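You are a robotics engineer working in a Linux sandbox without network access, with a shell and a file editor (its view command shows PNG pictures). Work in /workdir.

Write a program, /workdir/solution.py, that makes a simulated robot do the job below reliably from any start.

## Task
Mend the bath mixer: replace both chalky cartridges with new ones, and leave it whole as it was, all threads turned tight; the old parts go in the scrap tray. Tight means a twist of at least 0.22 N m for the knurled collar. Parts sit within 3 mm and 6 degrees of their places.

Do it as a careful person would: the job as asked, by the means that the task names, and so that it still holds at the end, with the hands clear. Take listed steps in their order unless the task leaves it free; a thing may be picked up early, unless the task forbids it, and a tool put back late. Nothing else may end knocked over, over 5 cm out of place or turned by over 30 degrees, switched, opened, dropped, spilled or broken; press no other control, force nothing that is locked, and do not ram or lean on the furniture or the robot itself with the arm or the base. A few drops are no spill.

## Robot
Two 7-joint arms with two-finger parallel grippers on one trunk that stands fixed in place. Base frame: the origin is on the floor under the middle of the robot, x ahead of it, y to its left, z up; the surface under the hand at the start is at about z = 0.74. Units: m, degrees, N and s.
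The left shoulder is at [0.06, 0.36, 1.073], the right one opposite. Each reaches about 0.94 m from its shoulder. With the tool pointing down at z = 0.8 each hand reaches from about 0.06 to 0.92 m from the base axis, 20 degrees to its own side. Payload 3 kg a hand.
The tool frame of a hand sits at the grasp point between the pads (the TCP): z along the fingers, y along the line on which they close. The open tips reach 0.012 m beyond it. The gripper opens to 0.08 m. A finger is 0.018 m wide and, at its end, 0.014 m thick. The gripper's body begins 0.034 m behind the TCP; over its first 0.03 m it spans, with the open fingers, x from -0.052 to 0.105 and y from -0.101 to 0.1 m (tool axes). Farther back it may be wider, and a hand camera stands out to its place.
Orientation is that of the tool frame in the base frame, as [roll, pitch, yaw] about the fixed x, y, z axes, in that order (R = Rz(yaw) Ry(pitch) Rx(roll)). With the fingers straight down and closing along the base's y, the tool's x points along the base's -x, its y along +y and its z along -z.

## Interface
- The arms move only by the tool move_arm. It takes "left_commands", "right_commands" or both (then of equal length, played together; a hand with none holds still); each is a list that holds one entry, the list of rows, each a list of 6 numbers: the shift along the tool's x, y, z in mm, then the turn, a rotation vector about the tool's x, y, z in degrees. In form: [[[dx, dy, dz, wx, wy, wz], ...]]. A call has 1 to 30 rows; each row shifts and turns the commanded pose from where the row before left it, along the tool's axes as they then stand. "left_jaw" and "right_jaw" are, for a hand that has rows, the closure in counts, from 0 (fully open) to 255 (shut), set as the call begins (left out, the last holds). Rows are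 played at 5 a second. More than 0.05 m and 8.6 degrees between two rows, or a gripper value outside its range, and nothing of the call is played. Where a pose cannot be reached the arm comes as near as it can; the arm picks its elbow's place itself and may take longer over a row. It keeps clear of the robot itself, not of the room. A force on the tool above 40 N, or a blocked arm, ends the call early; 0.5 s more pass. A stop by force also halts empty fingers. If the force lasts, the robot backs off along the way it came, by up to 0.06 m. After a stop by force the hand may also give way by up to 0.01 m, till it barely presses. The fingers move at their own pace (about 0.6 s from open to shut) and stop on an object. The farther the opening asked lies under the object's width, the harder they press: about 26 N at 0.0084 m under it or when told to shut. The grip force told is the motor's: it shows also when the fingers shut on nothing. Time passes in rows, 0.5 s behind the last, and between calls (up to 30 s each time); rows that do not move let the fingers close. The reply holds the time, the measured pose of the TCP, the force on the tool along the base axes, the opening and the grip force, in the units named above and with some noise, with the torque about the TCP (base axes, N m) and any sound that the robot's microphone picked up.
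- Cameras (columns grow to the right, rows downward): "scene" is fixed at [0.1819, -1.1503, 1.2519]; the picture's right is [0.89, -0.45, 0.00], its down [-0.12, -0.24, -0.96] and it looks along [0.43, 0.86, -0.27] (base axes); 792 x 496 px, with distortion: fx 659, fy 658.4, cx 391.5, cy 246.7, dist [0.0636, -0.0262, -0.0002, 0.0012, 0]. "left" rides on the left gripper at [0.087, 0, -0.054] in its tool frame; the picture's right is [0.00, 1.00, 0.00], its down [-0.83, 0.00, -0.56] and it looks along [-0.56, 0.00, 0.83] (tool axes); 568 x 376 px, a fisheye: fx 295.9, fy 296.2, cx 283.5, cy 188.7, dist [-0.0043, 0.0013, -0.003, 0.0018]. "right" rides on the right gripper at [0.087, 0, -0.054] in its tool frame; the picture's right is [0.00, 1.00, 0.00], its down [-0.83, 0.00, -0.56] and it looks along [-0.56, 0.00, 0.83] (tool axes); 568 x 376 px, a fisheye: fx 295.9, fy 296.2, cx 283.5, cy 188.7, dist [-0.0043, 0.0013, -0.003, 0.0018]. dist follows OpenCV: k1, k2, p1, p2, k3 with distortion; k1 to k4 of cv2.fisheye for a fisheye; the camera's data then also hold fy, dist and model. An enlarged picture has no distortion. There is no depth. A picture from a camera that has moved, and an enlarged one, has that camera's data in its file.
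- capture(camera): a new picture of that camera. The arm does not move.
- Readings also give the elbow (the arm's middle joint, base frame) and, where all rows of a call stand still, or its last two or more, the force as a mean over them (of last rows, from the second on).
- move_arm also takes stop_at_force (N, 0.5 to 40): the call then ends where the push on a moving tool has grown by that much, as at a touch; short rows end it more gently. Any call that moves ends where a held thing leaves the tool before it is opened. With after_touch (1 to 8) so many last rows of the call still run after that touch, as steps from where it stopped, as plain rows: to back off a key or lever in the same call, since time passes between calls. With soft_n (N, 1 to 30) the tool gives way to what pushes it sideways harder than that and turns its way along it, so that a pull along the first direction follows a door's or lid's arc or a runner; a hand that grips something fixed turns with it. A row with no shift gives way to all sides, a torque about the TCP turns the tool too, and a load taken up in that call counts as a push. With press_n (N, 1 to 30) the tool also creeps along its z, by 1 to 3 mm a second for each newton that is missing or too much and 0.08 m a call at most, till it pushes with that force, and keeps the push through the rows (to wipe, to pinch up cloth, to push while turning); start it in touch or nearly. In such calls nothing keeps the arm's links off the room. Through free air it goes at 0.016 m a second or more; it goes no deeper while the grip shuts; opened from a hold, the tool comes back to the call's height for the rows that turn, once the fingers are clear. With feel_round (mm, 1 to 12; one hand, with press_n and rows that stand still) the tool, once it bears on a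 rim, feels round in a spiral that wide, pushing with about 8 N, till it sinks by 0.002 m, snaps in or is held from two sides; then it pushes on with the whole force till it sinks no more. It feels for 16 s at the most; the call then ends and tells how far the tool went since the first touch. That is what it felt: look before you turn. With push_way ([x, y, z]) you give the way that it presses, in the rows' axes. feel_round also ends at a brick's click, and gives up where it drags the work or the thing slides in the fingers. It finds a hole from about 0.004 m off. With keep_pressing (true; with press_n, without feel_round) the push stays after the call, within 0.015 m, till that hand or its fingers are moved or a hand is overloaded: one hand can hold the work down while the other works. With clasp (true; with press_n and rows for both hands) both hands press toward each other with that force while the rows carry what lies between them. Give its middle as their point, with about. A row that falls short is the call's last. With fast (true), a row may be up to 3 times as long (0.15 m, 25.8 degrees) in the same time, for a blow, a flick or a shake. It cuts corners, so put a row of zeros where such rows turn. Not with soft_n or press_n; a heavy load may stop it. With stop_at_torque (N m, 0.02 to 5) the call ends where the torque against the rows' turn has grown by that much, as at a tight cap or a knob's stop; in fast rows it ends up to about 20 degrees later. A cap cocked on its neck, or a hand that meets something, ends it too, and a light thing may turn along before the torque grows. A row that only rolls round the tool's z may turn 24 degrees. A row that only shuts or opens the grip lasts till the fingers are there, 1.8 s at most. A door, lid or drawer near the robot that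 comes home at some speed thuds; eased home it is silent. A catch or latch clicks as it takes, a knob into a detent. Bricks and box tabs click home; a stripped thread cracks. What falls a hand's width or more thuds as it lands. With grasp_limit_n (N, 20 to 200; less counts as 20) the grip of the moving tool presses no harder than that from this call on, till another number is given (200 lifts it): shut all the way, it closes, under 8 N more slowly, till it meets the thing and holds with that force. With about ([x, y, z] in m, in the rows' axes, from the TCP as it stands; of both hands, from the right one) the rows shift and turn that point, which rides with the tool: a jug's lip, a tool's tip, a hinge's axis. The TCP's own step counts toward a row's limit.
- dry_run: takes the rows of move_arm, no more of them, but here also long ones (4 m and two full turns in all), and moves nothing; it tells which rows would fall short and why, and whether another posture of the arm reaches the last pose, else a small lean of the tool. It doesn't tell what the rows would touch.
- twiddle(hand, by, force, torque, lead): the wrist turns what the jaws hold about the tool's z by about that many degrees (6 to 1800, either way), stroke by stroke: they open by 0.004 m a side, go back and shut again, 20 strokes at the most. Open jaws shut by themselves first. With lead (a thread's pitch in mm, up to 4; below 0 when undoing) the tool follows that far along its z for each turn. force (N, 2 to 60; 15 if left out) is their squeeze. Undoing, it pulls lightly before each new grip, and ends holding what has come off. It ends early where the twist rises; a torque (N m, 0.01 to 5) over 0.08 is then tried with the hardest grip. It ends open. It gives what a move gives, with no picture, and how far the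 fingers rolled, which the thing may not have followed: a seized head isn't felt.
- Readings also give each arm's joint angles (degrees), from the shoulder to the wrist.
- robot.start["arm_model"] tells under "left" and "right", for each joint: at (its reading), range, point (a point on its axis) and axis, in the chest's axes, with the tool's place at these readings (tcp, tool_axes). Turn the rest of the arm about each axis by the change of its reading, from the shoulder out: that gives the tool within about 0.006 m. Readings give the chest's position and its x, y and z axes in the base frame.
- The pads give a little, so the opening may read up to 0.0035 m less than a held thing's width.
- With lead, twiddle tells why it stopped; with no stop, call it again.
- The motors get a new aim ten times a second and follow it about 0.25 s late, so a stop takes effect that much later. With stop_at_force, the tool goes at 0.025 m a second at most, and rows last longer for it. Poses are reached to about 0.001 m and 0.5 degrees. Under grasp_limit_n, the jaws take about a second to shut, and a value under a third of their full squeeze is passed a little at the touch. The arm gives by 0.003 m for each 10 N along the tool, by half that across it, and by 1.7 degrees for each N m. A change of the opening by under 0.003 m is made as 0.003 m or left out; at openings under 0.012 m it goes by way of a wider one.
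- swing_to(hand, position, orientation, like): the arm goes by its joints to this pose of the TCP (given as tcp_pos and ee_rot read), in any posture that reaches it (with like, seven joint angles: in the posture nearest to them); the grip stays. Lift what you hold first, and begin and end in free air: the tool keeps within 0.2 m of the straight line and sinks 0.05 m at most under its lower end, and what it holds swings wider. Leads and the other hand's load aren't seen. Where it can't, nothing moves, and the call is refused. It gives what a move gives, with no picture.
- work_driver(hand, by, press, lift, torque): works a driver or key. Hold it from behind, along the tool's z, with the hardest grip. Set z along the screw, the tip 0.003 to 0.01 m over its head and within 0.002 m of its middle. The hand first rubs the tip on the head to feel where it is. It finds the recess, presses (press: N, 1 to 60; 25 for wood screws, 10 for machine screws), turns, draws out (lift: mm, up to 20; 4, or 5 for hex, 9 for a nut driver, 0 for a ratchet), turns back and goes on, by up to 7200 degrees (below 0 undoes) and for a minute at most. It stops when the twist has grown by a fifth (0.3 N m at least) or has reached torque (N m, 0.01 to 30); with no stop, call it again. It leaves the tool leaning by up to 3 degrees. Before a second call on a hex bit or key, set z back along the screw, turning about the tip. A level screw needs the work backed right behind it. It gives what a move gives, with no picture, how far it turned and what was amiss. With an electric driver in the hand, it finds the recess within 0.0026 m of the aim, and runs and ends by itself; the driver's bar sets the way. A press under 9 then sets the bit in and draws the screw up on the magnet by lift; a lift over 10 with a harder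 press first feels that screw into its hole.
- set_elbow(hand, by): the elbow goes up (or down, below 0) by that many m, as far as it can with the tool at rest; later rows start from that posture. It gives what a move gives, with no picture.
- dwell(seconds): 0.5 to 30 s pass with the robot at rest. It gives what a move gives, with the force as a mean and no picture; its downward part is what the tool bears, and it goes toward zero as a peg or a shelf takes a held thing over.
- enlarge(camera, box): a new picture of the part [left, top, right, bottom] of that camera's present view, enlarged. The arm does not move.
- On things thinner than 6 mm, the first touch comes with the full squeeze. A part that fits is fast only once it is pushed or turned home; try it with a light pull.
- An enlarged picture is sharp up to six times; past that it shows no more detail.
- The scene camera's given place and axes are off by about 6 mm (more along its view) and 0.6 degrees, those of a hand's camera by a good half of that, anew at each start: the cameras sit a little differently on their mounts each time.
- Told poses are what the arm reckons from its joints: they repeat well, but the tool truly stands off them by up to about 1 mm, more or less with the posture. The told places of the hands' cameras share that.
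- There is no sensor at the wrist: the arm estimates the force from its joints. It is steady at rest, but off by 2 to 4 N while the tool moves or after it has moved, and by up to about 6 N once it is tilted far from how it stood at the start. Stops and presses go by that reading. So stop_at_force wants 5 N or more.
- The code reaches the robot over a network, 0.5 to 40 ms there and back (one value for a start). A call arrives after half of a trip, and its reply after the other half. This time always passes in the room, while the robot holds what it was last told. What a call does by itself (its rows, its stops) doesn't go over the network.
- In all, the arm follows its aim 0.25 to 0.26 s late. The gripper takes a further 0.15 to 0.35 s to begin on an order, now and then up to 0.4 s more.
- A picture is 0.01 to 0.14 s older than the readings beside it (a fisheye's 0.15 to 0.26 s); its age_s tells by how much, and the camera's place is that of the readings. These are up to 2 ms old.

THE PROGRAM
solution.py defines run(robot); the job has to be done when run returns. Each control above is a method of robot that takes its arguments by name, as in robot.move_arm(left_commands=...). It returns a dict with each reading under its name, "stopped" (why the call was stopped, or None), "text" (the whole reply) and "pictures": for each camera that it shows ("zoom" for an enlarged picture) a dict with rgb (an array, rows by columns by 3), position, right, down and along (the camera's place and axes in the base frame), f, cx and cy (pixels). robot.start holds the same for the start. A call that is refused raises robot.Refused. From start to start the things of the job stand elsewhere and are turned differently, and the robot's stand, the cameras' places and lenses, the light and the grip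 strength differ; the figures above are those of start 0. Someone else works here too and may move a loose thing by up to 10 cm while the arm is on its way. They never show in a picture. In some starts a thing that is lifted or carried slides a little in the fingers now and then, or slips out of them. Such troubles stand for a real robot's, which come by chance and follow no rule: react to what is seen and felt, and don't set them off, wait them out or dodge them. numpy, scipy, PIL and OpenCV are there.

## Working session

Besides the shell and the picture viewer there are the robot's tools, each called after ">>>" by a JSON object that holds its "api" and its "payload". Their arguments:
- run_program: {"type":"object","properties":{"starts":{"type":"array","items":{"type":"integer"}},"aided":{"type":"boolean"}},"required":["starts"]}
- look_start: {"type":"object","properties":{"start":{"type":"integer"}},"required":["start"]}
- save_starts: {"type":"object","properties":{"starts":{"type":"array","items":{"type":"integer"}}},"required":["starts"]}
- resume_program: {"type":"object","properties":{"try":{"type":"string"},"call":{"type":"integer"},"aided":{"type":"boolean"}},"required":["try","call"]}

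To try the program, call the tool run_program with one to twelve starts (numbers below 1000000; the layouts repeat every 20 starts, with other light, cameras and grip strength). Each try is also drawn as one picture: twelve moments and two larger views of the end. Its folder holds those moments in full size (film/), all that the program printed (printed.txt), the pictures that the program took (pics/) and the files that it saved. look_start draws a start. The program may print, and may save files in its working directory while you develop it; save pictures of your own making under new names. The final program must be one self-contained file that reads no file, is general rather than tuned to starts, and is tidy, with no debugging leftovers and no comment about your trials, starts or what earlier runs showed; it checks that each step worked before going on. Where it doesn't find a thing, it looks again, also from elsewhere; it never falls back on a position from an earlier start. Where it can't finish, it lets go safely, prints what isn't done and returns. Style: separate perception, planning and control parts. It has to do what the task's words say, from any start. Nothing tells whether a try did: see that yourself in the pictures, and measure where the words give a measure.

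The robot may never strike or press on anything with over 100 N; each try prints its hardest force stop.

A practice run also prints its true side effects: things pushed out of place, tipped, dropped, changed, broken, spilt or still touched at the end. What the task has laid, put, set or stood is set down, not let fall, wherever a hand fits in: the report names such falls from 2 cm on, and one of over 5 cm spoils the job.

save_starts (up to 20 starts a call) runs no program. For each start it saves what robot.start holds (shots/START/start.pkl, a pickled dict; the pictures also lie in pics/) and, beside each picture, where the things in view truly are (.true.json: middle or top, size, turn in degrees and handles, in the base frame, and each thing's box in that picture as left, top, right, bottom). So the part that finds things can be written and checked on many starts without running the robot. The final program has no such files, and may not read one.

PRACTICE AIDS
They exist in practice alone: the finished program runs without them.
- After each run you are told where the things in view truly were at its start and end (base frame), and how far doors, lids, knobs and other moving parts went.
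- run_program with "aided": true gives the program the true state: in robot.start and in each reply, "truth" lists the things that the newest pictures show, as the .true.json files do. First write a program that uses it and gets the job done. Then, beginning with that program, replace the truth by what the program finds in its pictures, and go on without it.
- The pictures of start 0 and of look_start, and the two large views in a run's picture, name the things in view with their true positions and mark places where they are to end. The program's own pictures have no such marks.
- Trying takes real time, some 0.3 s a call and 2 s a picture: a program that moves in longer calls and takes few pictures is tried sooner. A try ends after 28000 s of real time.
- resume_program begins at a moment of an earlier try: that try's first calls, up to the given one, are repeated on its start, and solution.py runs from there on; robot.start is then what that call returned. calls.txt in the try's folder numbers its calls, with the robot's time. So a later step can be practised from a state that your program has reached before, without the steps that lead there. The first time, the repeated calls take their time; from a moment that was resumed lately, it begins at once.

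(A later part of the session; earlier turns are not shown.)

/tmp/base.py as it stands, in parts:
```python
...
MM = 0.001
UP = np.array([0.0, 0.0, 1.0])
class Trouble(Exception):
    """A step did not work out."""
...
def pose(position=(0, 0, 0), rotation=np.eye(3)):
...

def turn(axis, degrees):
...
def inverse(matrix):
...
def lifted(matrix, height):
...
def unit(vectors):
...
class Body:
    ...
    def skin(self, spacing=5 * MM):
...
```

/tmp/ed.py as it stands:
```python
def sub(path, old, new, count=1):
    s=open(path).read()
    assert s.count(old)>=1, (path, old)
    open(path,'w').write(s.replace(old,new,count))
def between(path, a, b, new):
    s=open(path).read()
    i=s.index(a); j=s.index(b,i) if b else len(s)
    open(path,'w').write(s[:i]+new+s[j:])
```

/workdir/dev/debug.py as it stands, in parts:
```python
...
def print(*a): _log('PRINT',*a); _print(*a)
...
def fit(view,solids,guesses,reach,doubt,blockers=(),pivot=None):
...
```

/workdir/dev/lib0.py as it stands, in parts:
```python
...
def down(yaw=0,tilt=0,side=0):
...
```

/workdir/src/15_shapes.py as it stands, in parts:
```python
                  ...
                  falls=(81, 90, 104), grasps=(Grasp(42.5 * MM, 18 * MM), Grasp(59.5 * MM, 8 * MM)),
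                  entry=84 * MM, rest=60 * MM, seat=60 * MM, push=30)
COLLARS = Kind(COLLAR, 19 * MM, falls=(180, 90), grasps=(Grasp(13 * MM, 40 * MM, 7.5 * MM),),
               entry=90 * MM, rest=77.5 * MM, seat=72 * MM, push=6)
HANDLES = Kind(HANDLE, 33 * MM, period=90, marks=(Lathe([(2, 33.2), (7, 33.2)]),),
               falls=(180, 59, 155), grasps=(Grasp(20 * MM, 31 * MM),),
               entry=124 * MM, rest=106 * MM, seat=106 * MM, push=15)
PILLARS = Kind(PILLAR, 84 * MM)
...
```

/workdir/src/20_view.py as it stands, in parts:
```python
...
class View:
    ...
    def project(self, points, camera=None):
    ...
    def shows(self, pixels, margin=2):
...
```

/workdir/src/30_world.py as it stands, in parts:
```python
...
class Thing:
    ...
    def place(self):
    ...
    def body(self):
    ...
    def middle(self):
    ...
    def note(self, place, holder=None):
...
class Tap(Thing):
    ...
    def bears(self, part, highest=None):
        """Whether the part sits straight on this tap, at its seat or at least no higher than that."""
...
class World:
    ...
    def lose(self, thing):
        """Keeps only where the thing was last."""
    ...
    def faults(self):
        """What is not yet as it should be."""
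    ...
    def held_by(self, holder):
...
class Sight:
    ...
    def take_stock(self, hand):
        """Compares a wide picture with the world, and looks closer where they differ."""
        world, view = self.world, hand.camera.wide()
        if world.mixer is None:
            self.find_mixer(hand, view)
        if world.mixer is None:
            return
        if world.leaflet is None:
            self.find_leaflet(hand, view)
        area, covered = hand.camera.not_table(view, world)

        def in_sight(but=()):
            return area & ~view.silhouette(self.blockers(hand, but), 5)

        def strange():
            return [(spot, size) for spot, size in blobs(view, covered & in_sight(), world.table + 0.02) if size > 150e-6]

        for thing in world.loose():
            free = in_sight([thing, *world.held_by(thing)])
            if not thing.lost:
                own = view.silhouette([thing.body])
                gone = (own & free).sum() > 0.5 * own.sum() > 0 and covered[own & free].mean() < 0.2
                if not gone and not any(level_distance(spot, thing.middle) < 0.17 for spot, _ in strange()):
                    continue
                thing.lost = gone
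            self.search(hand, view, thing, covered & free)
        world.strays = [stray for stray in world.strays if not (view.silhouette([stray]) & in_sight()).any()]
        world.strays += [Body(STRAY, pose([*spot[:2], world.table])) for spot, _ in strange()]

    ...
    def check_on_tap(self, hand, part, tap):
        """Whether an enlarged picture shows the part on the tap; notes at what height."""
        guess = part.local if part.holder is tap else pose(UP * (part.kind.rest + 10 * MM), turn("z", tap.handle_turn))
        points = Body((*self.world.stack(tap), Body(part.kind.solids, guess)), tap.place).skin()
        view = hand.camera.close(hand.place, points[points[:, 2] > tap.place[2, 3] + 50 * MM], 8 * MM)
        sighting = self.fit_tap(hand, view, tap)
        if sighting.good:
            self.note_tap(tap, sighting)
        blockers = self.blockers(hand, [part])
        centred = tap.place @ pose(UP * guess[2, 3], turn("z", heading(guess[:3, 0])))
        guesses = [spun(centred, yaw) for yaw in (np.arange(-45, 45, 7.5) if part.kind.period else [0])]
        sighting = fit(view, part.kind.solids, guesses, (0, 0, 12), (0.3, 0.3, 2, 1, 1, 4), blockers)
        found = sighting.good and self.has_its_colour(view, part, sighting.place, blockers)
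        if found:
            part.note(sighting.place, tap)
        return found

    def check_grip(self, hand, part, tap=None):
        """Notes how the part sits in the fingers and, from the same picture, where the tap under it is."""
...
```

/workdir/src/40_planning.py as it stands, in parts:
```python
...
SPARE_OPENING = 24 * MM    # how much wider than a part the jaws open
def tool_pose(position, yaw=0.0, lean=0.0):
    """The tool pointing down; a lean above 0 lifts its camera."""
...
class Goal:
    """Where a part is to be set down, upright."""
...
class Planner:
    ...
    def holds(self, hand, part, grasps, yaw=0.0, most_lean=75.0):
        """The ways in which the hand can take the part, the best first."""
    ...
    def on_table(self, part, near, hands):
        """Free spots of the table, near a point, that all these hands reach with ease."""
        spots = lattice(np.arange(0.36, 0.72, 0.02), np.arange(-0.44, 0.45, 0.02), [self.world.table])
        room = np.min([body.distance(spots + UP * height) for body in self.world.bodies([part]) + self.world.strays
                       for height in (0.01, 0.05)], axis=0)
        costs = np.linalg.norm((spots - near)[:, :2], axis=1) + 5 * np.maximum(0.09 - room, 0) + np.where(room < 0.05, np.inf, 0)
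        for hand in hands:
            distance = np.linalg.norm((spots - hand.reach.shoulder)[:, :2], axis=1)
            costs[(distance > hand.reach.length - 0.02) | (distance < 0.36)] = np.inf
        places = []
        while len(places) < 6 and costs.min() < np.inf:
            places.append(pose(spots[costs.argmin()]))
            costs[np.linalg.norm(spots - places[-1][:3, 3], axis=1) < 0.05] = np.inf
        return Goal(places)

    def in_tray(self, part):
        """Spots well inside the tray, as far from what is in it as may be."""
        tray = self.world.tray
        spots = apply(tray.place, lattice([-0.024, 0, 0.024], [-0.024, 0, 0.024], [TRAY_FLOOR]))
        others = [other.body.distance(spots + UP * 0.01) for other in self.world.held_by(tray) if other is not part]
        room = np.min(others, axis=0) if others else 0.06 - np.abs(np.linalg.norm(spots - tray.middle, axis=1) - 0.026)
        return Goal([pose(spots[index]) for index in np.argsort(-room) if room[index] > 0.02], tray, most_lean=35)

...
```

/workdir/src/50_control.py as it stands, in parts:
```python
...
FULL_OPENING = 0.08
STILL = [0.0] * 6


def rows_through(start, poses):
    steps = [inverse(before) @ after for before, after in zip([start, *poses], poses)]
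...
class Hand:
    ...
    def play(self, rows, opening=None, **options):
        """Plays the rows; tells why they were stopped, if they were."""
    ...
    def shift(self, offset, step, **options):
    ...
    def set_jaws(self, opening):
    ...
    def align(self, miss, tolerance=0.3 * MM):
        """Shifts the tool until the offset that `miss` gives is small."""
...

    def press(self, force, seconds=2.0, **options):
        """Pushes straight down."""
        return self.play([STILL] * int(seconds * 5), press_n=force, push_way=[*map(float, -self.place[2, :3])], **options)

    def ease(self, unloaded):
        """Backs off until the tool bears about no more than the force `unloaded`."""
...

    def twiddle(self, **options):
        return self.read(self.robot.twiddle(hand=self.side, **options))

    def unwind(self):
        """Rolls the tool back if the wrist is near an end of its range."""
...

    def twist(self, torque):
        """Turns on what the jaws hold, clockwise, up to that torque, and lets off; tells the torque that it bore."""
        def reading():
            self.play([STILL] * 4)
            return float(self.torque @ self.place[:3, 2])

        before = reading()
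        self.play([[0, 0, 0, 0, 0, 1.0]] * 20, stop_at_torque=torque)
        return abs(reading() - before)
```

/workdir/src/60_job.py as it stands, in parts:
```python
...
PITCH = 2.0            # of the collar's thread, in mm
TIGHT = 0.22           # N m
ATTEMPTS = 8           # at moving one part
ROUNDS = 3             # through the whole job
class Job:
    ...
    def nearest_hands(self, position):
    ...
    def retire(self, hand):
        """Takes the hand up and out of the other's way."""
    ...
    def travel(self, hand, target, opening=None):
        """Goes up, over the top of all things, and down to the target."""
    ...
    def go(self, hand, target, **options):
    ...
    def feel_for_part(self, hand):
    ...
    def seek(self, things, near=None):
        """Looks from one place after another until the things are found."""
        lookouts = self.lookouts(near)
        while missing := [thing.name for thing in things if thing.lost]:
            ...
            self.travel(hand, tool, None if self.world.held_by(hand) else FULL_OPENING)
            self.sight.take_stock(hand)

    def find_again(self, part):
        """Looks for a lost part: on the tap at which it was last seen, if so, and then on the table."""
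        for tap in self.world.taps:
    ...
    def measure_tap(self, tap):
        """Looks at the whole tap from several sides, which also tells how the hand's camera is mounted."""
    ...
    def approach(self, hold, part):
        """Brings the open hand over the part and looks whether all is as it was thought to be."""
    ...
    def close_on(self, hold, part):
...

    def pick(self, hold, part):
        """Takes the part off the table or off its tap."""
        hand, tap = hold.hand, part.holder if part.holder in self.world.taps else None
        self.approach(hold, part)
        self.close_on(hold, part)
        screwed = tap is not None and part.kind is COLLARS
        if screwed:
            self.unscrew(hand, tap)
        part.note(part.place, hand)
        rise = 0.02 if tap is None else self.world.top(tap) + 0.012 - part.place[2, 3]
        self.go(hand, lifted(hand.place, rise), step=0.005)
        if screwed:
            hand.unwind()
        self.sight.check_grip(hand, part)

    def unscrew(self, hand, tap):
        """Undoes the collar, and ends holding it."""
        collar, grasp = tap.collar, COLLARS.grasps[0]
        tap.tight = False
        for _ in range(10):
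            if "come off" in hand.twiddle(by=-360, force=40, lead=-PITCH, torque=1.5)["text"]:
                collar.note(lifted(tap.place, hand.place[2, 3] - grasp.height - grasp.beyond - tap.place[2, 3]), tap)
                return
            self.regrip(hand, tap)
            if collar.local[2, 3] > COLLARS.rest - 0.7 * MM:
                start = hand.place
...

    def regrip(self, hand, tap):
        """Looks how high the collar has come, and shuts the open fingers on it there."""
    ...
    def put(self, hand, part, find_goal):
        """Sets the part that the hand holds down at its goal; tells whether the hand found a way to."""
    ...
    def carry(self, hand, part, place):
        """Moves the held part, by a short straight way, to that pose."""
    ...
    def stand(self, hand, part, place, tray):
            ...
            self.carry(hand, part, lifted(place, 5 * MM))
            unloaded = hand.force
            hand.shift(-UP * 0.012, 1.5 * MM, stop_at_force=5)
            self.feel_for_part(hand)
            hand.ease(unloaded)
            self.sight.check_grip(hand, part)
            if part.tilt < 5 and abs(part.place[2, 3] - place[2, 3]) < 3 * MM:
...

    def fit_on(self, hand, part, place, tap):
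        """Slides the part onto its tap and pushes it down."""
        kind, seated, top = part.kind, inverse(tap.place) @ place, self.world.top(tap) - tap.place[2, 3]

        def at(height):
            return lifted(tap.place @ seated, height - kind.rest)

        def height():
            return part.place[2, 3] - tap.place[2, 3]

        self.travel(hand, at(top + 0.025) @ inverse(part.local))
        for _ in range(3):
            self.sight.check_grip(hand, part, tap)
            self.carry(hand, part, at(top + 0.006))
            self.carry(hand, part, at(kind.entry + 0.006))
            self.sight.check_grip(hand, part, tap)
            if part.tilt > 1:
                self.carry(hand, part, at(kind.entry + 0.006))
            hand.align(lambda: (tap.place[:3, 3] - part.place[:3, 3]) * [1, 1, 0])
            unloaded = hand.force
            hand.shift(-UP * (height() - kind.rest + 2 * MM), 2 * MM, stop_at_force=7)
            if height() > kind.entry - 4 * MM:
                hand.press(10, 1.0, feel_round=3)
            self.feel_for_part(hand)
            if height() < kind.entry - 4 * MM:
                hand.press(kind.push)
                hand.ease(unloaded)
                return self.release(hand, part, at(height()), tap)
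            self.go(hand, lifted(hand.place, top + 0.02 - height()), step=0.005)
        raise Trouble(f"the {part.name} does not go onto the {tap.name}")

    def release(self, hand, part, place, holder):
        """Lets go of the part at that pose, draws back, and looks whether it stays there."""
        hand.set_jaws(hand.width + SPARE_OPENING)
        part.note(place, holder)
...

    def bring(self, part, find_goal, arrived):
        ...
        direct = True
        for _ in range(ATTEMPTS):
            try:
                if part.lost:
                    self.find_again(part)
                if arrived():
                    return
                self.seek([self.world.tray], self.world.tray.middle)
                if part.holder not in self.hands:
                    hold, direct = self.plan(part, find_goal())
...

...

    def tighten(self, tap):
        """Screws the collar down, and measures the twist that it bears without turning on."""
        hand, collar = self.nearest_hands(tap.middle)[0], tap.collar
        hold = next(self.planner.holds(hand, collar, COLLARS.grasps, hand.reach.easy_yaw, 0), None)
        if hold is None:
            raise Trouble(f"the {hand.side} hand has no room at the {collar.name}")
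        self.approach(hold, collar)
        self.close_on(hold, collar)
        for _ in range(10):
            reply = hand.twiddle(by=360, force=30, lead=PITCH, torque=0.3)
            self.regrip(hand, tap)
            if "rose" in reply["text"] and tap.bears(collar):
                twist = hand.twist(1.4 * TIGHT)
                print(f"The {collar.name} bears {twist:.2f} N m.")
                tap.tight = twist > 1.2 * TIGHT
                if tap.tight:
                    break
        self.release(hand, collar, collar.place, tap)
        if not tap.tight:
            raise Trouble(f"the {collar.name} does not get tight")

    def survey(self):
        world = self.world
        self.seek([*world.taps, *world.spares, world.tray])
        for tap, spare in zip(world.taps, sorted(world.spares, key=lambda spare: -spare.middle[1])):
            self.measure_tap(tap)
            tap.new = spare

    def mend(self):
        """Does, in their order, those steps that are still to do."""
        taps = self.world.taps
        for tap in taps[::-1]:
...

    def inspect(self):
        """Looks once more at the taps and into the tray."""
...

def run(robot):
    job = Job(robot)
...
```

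```bash
cd /workdir && cut -c1-200 runs/020_start2/log.txt | head -80; ls runs/016_start3; cat runs/016_start3/printed.txt | cut -c1-300 | tail -40
```

```text
home [779.7  95.3 871.5] [-179.1, -0.2, 179.6] [ 0.3 -0.8  0.1] [([0.78, 0.095, 0.861], 0)]
aim [-0.3, 0.0]
0 [-0.1  -0.47 -5.9 ] F [ 0.1 -0.3 -0.1] 0.0172 
1 [-0.4  -0.27 -7.4 ] F [-0.4 -0.2  1. ] 0.0172 
2 [-0.3  0.  -8.9] F [-0.6  0.2  3.1] 0.0172 
3 [-0.13 -0.   -9.1 ] F [-1.5  0.4  6.2] 0.0172 [([0.78, 0.095, 0.852], 0)]
4 [  0.4  -0.2 -10.1] F [-2.4  0.9  7.9] 0.0172 
5 [  0.22   0.13 -12.8 ] F [ 1.9 -0.8  5.5] 0.0172 
6 [  0.19   0.15 -13.1 ] F [ 2.1 -0.7  8.5] 0.0172 
7 [  0.29  -0.07 -13.8 ] F [ 1.1  0.1 10.8] 0.0172 [([0.78, 0.095, 0.848], 1)]
8 [  0.29  -0.07 -15.8 ] F [ 0.8 -0.8 10.8] 0.0172 
9 [ -0.11  -0.17 -17.7 ] F [ 0.9 -0.7 10.4] 0.0172 
10 [  0.39   0.03 -20.2 ] F [ 0.8 -0.3  9.9] 0.0172 
11 [ -0.16   0.25 -21.6 ] F [ 2.6 -0.9  9.8] 0.0172 [([0.779, 0.095, 0.84], 1)]
12 [  0.07   0.12 -23.6 ] F [ 0.7  1.1 10. ] 0.0172 
13 [ -0.56   0.25 -25.2 ] F [ 1.1 -0.7  9.4] 0.0172 
14 [ -0.31  -0.07 -28.3 ] F [ 0.3 -0.6  9.1] 0.0172 
15 [ -0.01  -0.07 -29.3 ] F [-1.1 -0.2 12.5] 0.0172 [([0.78, 0.095, 0.832], 1)]
16 [  0.06  -0.1  -29.3 ] F [ 0.1  0.7 15.2] 0.0172 
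17 [  0.14  -0.18 -29.3 ] F [ 0.8 -0.4 17.5] 0.0172 
18 [  0.31  -0.28 -29.6 ] F [-0.3 -0.2 20.1] 0.0172 
19 [  0.18  -0.08 -30.3 ] F [ 0.6 -1.1 21.8] 0.0172 [([0.78, 0.095, 0.832], 0)]
20 [  0.36  -0.28 -31.2 ] F [ 1.1 -0.1 23.6] 0.0173 
21 [  0.43  -0.21 -31.2 ] F [-1.1  0.6 27.8] 0.0173 
22 [  0.5   -0.28 -31.19] F [-0.2 -0.6 30.1] 0.0173 
[([0.78, 0.095, 0.832], 0)]
up [  0.5   -0.28 -31.19] F [ 5.7 -1.6 23. ]
up [  0.3   -0.18 -31.19] F [10.6 -4.4 16.2]
up [  0.03  -0.05 -31.19] F [12.2 -4.   9.6]
up [ -0.25   0.18 -30.79] F [15.3 -5.3  3.3]
up [ -0.75   0.38 -30.49] F [17.3 -6.1 -1.3]
up [ -1.16   0.32 -30.3 ] F [19.8 -6.2 -7.8]
up [ -1.41   0.43 -30.1 ] F [ 19.7  -7.5 -11.8]
up [ -2.9    0.43 -29.2 ] F [ 15.4  -5.7 -14.8]
up [ -3.62   0.8  -25.8 ] F [  6.4  -2.8 -12.7]
up [ -1.42   0.37 -16.2 ] F [-2.7  0.4 -9.2]
up [ -0.47  -0.15 -10.3 ] F [-2.4  2.7 -5.4]
up [-0.03 -0.07 -5.3 ] F [ 0.5  0.  -0.8]
up [ 0.   0.  -1.1] F [-0.3 -0.5 -0.8]
up [-1.  -0.5  2.3] F [-0.4 -0.3 -0.5]
[([0.78, 0.094, 0.864], 1)]
aim [0.5, -0.5]
0 [ 0.3 -0.4 -4. ] F [-0.7 -0.7 -0.4] 0.0172 
1 [ 0.5 -0.5 -5.6] F [-1.2 -1.1  0.3] 0.0172 
2 [ 0.4 -0.4 -6.8] F [-1.6 -0.7  2.2] 0.0172 
3 [ 0.37 -0.37 -6.8 ] F [-3.2  0.1  6.1] 0.0172 [([0.782, 0.095, 0.855], 1)]
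4 [ 0.37 -0.27 -6.9 ] F [-4.7  0.6  9.3] 0.0172 
5 [ 0.45 -0.27 -7.  ] F [-5.9  1.2 12.4] 0.0172 
6 [ 1.22 -0.27 -7.1 ] F [-6.1  1.4 15.1] 0.0172 
7 [ 1.87 -0.3  -7.2 ] F [-6.1  2.4 18. ] 0.0172 [([0.782, 0.095, 0.855], 4)]
8 [ 1.71 -0.15 -7.5 ] F [-4.7  2.3 20.3] 0.0172 
9 [  0.29   0.2  -16.9 ] F [0.8 1.6 6.6] 0.0172 
10 [  0.34   0.17 -17.  ] F [1.4 2.7 8.9] 0.0172 
11 [  0.54   0.17 -18.2 ] F [ 1.1  3.5 10.6] 0.0172 [([0.781, 0.095, 0.844], 3)]
12 [  0.67  -0.06 -20.8 ] F [ 0.2  4.  11.1] 0.0172 
13 [  0.49  -0.16 -22.6 ] F [-0.8  4.5 11.8] 0.0172 
14 [  0.59  -0.06 -24.2 ] F [-1.4  4.8 12.7] 0.0172 
15 [  0.29  -0.16 -26.6 ] F [-0.6  5.1 12.2] 0.0172 [([0.781, 0.095, 0.836], 3)]
16 [  0.5   -0.28 -27.8 ] F [-3.3  8.  13.9] 0.0172 
17 [  0.37  -0.28 -29.3 ] F [-4.9  8.7 16.3] 0.0172 
18 [  0.44  -0.28 -29.8 ] F [-6.9  9.3 19.4] 0.0172 
19 [  0.34   0.12 -30.  ] F [-7.3  9.8 21.1] 0.0172 [([0.781, 0.095, 0.833], 3)]
20 [  0.49   0.02 -30.2 ] F [-7.1 10.8 24.1] 0.0172 
21 [  0.29  -0.08 -30.7 ] F [-8.8 11.4 27. ] 0.0173 
22 [  0.19  -0.01 -31.2 ] F [-13.4  14.   30.9] 0.0173 
[([0.78, 0.095, 0.832], 0)]
up [  0.49  -0.01 -31.3 ] F [-8.9 12.3 23.3]
up [  0.42  -0.01 -31.3 ] F [-5.5 11.  16.7]
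up [  0.34  -0.01 -31.3 ] F [-3.  10.2 12. ]
up [  0.3    0.06 -31.3 ] F [-2.4 11.   6. ]
up [  0.22  -0.04 -31.3 ] F [ 1.6  9.2 -0.7]
up [ -0.22  -0.06 -31.1 ] F [ 5.   7.6 -7. ]
up [ -0.54   0.01 -29.5 ] F [  2.6   8.6 -10.2]
up [ -0.61  -0.12 -26.7 ] F [  1.4  10.2 -10.3]
up [ -0.46  -0.12 -22.9 ] F [  0.4   8.3 -10.6]
up [ -0.56  -0.14 -19.5 ] F [  0.1   7.9 -10.4]
up [ -0.46  -0.37 -15.1 ] F [ -1.2   7.8 -11.6]
up [  0.74  -0.97 -10.1 ] F [-2.   8.2 -9.9]
up [ 2.28 -7.4   0.9 ] F [-0.9 -1.3 -0.1]
up [ 1.28 -2.1   4.5 ] F [-0.7 -1.7 -0.1]
calls.txt
film
film.png
fit001.jpg
fit002.jpg
fit003.jpg
fit004.jpg
fit005.jpg
fit006.jpg
fit007.jpg
fit008.jpg
fit009.jpg
fit010.jpg
fit011.jpg
fit012.jpg
fit013.jpg
fit014.jpg
fit015.jpg
fit016.jpg
fit017.jpg
fit018.jpg
fit019.jpg
fit020.jpg
fit021.jpg
fit022.jpg
fit023.jpg
fit024.jpg
fit025.jpg
fit026.jpg
fit027.jpg
fit028.jpg
fit029.jpg
fit030.jpg
fit031.jpg
fit032.jpg
fit033.jpg
fit034.jpg
fit035.jpg
fit036.jpg
fit037.jpg
fit038.jpg
fit039.jpg
fit040.jpg
fit041.jpg
fit042.jpg
fit043.jpg
fit044.jpg
fit045.jpg
fit046.jpg
fit047.jpg
fit048.jpg
fit049.jpg
fit050.jpg
fit051.jpg
fit052.jpg
fit053.jpg
fit054.jpg
fit055.jpg
fit056.jpg
fit057.jpg
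fit058.jpg
fit059.jpg
fit060.jpg
fit061.jpg
fit062.jpg
fit063.jpg
fit064.jpg
fit065.jpg
fit066.jpg
fit067.jpg
fit068.jpg
fit069.jpg
fit070.jpg
fit071.jpg
fit072.jpg
fit073.jpg
fit074.jpg
fit075.jpg
fit076.jpg
fit077.jpg
fit078.jpg
fit079.jpg
fit080.jpg
fit081.jpg
fit082.jpg
fit083.jpg
fit084.jpg
fit085.jpg
fit086.jpg
fit087.jpg
fit088.jpg
fit089.jpg
fit090.jpg
fit091.jpg
fit092.jpg
fit093.jpg
fit094.jpg
fit095.jpg
fit096.jpg
fit097.jpg
fit098.jpg
fit099.jpg
fit100.jpg
fit101.jpg
fit102.jpg
fit103.jpg
fit104.jpg
fit105.jpg
fit106.jpg
fit107.jpg
fit108.jpg
fit109.jpg
fit110.jpg
fit111.jpg
fit112.jpg
fit113.jpg
fit114.jpg
fit115.jpg
fit116.jpg
fit117.jpg
fit118.jpg
fit119.jpg
fit120.jpg
fit121.jpg
fit122.jpg
fit123.jpg
fit124.jpg
fit125.jpg
fit126.jpg
fit127.jpg
fit128.jpg
fit129.jpg
fit130.jpg
fit131.jpg
fit132.jpg
fit133.jpg
fit134.jpg
fit135.jpg
fit136.jpg
fit137.jpg
fit138.jpg
fit139.jpg
fit140.jpg
fit141.jpg
fit142.jpg
fit143.jpg
fit144.jpg
fit145.jpg
fit146.jpg
fit147.jpg
fit148.jpg
fit149.jpg
fit150.jpg
fit151.jpg
fit152.jpg
fit153.jpg
fit154.jpg
fit155.jpg
fit156.jpg
fit157.jpg
fit158.jpg
fit159.jpg
fit160.jpg
fit161.jpg
fit162.jpg
fit163.jpg
fit164.jpg
fit165.jpg
fit166.jpg
fit167.jpg
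fit168.jpg
fit169.jpg
fit170.jpg
fit171.jpg
fit172.jpg
fit173.jpg
fit174.jpg
fit175.jpg
fit176.jpg
fit177.jpg
fit178.jpg
fit179.jpg
fit180.jpg
log.txt
pics
printed.txt
solution.py
The cold collar bears 0.41 N m.
The hot collar bears 0.01 N m.
The hot collar bears 0.05 N m.
The hot collar bears 0.18 N m.
The hot collar bears 0.19 N m.
The hot collar bears 0.31 N m.
The mixer is mended.
```

```bash
cd /workdir && cp -r src src_bak_020 && cat > /tmp/p1.py <<'EOF'
import sys; sys.path.insert(0,'/tmp')
from ed import sub, between
C='src/50_control.py'; J='src/60_job.py'; W='src/30_world.py'; P='src/40_planning.py'; S='src/15_shapes.py'
between(C,'    def press(self, force','    def twiddle(','''    def push(self, force, depth, miss=lambda: np.zeros(3)):
        """Goes down step by step until the tool bears that force or has gone that deep, and lets off again.

        The arm bends sideways under load, so each step also takes up the offset that `miss` gives.
        """
        start, unloaded, sent = self.place[:3, 3], self.force, np.zeros(3)
        for _ in range(int((depth + force * MM) / PUSH_STEP) + 2):
            load = self.force - unloaded
            if load[2] > force or start[2] - self.place[2, 3] > depth:
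                break
            aside = load * [1, 1, 0]
            step = 0.7 * miss() + unit(aside) * max(0.0, np.linalg.norm(aside) - 3.5) * GIVE - UP * PUSH_STEP
            if self.shift(step, 1.2 * MM):
                return
            sent += step
        self.shift(self.place[:3, 3] - start - sent, 3 * MM)

    def feel_round(self):
        """Feels for the hole round the point on which the held part bears."""
        self.play([STILL] * 5, press_n=8, feel_round=3, push_way=[*map(float, -self.place[2, :3])])

''')
between(C,'    def twist(self, torque)',None,'''    def wrench(self):
        """Turns what the jaws hold clockwise, as hard as their pads allow."""
        self.play([[0, 0, 0, 0, 0, 3.0]] * 5 + [STILL])
''')
sub(C,'STILL = [0.0] * 6\n','STILL = [0.0] * 6\nPUSH_STEP = 2 * MM\nGIVE = 0.15 * MM       # how far the arm bends for each N from the side\n')
sub(S,'seat=60 * MM, push=30)','seat=60 * MM, push=27)')
sub(S,'seat=72 * MM, push=6)','seat=72 * MM, push=7)')
sub(S,'seat=106 * MM, push=15)','seat=106 * MM, push=18)')

sub(J,'''            unloaded = hand.force
            hand.shift(-UP * 0.012, 1.5 * MM, stop_at_force=5)
            self.feel_for_part(hand)
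            hand.ease(unloaded)
''','''            hand.push(3.5, 10 * MM)
            self.feel_for_part(hand)
''')
between(J,'    def fit_on(','    def release(','''    def fit_on(self, hand, part, place, tap):
        """Slides the part onto its tap and pushes it down."""
        kind, seated, top = part.kind, inverse(tap.place) @ place, self.world.top(tap) - tap.place[2, 3]

        def at(height):
            return lifted(tap.place @ seated, height - kind.rest)

        def height():
            return part.place[2, 3] - tap.place[2, 3]

        def miss():
            return (tap.place[:3, 3] - part.place[:3, 3]) * [1, 1, 0]

        self.travel(hand, at(top + 0.025) @ inverse(part.local))
        for attempt in range(3):
            self.sight.check_grip(hand, part, tap)
            self.carry(hand, part, at(top + 0.006))
            self.carry(hand, part, at(kind.entry + 0.006))
            self.sight.check_grip(hand, part, tap)
            if part.tilt > 1:
                self.carry(hand, part, at(kind.entry + 0.006))
            hand.align(miss, 0.4 * MM)
            hand.push(min(kind.push, 14), height() - kind.entry + 6 * MM, miss)
            if attempt and height() > kind.entry - 4 * MM:
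                hand.feel_round()
            if height() < kind.entry - 4 * MM:
                hand.push(kind.push, height() - kind.rest + 5 * MM, miss)
            self.feel_for_part(hand)
            if height() < kind.rest + 2 * MM:
                return self.release(hand, part, at(kind.rest), tap)
            self.draw_off(hand, part, tap, top)
        raise Trouble(f"the {part.name} does not go onto the {tap.name}")

''')
between(J,'    def pick(','    def unscrew(','''    def pick(self, hold, part):
        """Takes the part off the table or off its tap."""
        hand, tap = hold.hand, part.holder
        self.approach(hold, part)
        self.close_on(hold, part)
        if tap in self.world.taps:
            if part is tap.collar:
                self.unscrew(hand, tap)
            part.note(part.place, hand)
            self.draw_off(hand, part, tap, self.world.top(tap) - tap.place[2, 3])
            hand.unwind()
        else:
            part.note(part.place, hand)
            self.go(hand, lifted(hand.place, 0.02), step=0.005)
        self.sight.check_grip(hand, part)

    def draw_off(self, hand, part, tap, top):
        """Pulls the held part up till it is clear of the height `top` of the tap; lets go if it sticks."""
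        if hand.shift(UP * (tap.place[2, 3] + top + 0.015 - part.place[2, 3]), 0.005):
            hand.set_jaws(part.kind.grasps[0].width + SPARE_OPENING)
            self.world.lose(part)
            raise Trouble(f"the {part.name} did not come along")
        self.feel_for_part(hand)

''')
between(J,'    def tighten(','    def survey(','''    def tighten(self, tap):
        """Screws the collar down until it bears a good deal more than the twist that is asked for, and stays put."""
        hand, collar = self.nearest_hands(tap.middle)[0], tap.collar
        hold = next(self.planner.holds(hand, collar, COLLARS.grasps, hand.reach.easy_yaw, 0), None)
        if hold is None:
            raise Trouble(f"the {hand.side} hand has no room at the {collar.name}")
        self.approach(hold, collar)
        self.close_on(hold, collar)
        wrenched = False
        for _ in range(10):
            reply = hand.twiddle(by=360, force=30, lead=PITCH, torque=1.4 * TIGHT)
            resists = "rose" in reply["text"]
            tap.tight = resists and wrenched and abs(reply["fingers rolled"]) < 15
            if tap.tight:
                break
            self.regrip(hand, tap)
            wrenched = resists and tap.bears(collar)
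            if wrenched:
                hand.wrench()
        self.release(hand, collar, collar.place, tap)
        if not tap.tight:
            raise Trouble(f"the {collar.name} does not get tight")

''')
between(J,'    def survey(','    def mend(','''    def survey(self):
        """Finds the mixer, the new cartridges and the tray, and measures the taps."""
        world = self.world
        self.seek([*world.taps, *world.spares, world.tray])
        for tap in world.taps:
            self.measure_tap(tap)
        for tap, spare in zip(world.taps, sorted(world.spares, key=lambda spare: -spare.middle[1])):
            tap.new = spare

''')
between(J,'def run(robot):',None,'''    def let_go(self, hand):
        """Sets down what the hand holds, and takes the hand away."""
        for part in self.world.held_by(hand):
            spots = self.planner.on_table(part, hand.place[:3, 3], [hand]).places
            try:
                self.travel(hand, tool_pose(lifted(spots[0], 0.1)[:3, 3]))
                hand.shift(-UP * 0.1, 0.004, stop_at_force=6)
            finally:
                hand.set_jaws(FULL_OPENING)
                self.world.lose(part)
        self.retire(hand)


def run(robot):
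    job = Job(robot)
    for _ in range(ROUNDS):
        try:
            if any(tap.new is None for tap in job.world.taps):
                job.survey()
            job.mend()
            job.inspect()
        except (Trouble, robot.Refused) as trouble:
            print(f"Taking stock, as {trouble}.")
        if not any(job.world.faults()):
            break
    for hand in job.hands:
        try:
            job.let_go(hand)
        except (Trouble, robot.Refused):
            job.retire(hand)
    print("\\n".join(job.world.faults()) or "The mixer is mended.")
''')
sub(J,'''            self.sight.take_stock(hand)


    def let_go''','''            self.sight.take_stock(hand)

    def let_go''')
sub(J,'''        for _ in range(ATTEMPTS):
            try:
                if part.lost:
                    self.find_again(part)
                if arrived():
                    return
                self.seek([self.world.tray], self.world.tray.middle)
                if part.holder''','''        for _ in range(ATTEMPTS):
            if part.lost:
                self.find_again(part)
            if arrived():
                return
            self.seek([self.world.tray], self.world.tray.middle)
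            try:
                if part.holder''')
sub(P,'''            costs[np.linalg.norm(spots - places[-1][:3, 3], axis=1) < 0.05] = np.inf
        return Goal(places)''','''            costs[np.linalg.norm(spots - places[-1][:3, 3], axis=1) < 0.05] = np.inf
        if not places:
            raise Trouble(f"the table has no room for the {part.name}")
        return Goal(places)''')
sub(P,'''        return Goal([pose(spots[index]) for index in np.argsort(-room) if room[index] > 0.02], tray, most_lean=35)''',
'''        return Goal([pose(spots[index]) for index in np.argsort(-room)[:max(1, np.sum(room > 0.02))]], tray, most_lean=35)''')
sub(W,'''                gone = (own & free).sum() > 0.5 * own.sum() > 0 and covered[own & free].mean() < 0.2
''','''                framed = view.shows(view.project(thing.body.skin(20 * MM))).all()
                gone = framed and (own & free).sum() > 0.6 * own.sum() > 0 and covered[own & free].mean() < 0.2
''')
sub(W,'''        sighting = fit(view, part.kind.solids, guesses, (0, 0, 12), (0.3, 0.3, 2, 1, 1, 4), blockers)
''','''        sighting = fit(view, part.kind.solids, guesses, (0, 0, 12), (0.3, 0.3, 2, 1, 1, 4), blockers)
        if sighting.support < 0.6:
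            guesses = [pose(guess[:3, 3], turn("xy", tilt) @ guess[:3, :3]) for guess in guesses[::2]
                       for tilt in itertools.product((-5, 0, 5), repeat=2)]
            askew = fit(view, part.kind.solids, guesses, (2, 2, 18), (1, 1, 2, 3, 3, 4), blockers)
            sighting = askew if askew.support > sighting.support + 0.05 else sighting
''')
EOF
python3 /tmp/p1.py && ./build.sh dev && grep -n "lost \['" runs/016_start7/log.txt runs/016_start17/log.txt | cut -c1-200 | head -30
```

```text
1771 solution.py
runs/016_start7/log.txt:215:[309 t652]    lost ['scrap tray'] strays [] leaflet True
runs/016_start7/log.txt:284:[444 t863]    lost ['new cartridge'] strays [] leaflet True
runs/016_start7/log.txt:286:[448 t867]    lost ['new cartridge'] strays [] leaflet True
runs/016_start7/log.txt:288:[452 t874]    lost ['new cartridge'] strays [] leaflet True
runs/016_start7/log.txt:292:[457 t878]    lost ['new cartridge'] strays [array([0.7644, 0.2206])] leaflet True
runs/016_start7/log.txt:297:[465 t889]    lost ['new cartridge'] strays [array([0.761 , 0.3047])] leaflet True
runs/016_start7/log.txt:299:[471 t898]    lost ['new cartridge'] strays [array([0.7524, 0.1321])] leaflet True
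runs/016_start7/log.txt:301:[477 t904]    lost ['new cartridge'] strays [] leaflet True
runs/016_start7/log.txt:303:[483 t910]    lost ['new cartridge'] strays [] leaflet True
runs/016_start7/log.txt:305:[489 t917]    lost ['new cartridge', 'hot collar'] strays [] leaflet True
runs/016_start7/log.txt:310:[497 t924]    lost ['new cartridge', 'hot collar'] strays [array([0.7506, 0.2408])] leaflet True
runs/016_start7/log.txt:317:[506 t935]    lost ['new cartridge', 'hot collar'] strays [array([0.7372, 0.3199])] leaflet True
runs/016_start7/log.txt:321:[511 t941]    lost ['new cartridge', 'hot collar'] strays [array([ 0.9618, -0.1614])] leaflet True
runs/016_start7/log.txt:323:[517 t951]    lost ['new cartridge', 'hot collar'] strays [array([ 0.9618, -0.1614])] leaflet True
runs/016_start7/log.txt:334:[537 t974]    lost ['new cartridge'] strays [array([ 0.9618, -0.1614])] leaflet True
runs/016_start7/log.txt:336:[541 t978]    lost ['new cartridge'] strays [array([ 0.9618, -0.1614])] leaflet True
runs/016_start7/log.txt:338:[545 t985]    lost ['new cartridge'] strays [array([ 0.9618, -0.1614])] leaflet True
runs/016_start7/log.txt:342:[550 t989]    lost ['new cartridge'] strays [array([ 0.9618, -0.1614]), array([0.764, 0.221])] leaflet True
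runs/016_start7/log.txt:347:[558 t999]    lost ['new cartridge'] strays [array([0.7606, 0.304 ])] leaflet True
runs/016_start7/log.txt:349:[564 t1008]    lost ['new cartridge'] strays [array([0.7524, 0.1336])] leaflet True
runs/016_start7/log.txt:351:[570 t1014]    lost ['new cartridge'] strays [] leaflet True
runs/016_start7/log.txt:353:[576 t1020]    lost ['new cartridge'] strays [] leaflet True
runs/016_start7/log.txt:355:[582 t1027]    lost ['new cartridge', 'hot collar'] strays [] leaflet True
runs/016_start7/log.txt:360:[590 t1035]    lost ['new cartridge', 'hot collar'] strays [array([0.7503, 0.241 ])] leaflet True
runs/016_start7/log.txt:367:[599 t1046]    lost ['new cartridge', 'hot collar'] strays [array([0.7369, 0.3192])] leaflet True
runs/016_start7/log.txt:371:[604 t1052]    lost ['new cartridge', 'hot collar'] strays [array([ 0.9617, -0.1615])] leaflet True
runs/016_start7/log.txt:373:[610 t1062]    lost ['new cartridge', 'hot collar'] strays [array([ 0.9617, -0.1615])] leaflet True
runs/016_start7/log.txt:384:[630 t1084]    lost ['new cartridge'] strays [array([ 0.9617, -0.1615])] leaflet True
runs/016_start7/log.txt:386:[634 t1089]    lost ['new cartridge'] strays [array([ 0.9617, -0.1615])] leaflet True
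runs/016_start7/log.txt:388:[638 t1095]    lost ['new cartridge'] strays [array([ 0.9617, -0.1615])] leaflet True
```

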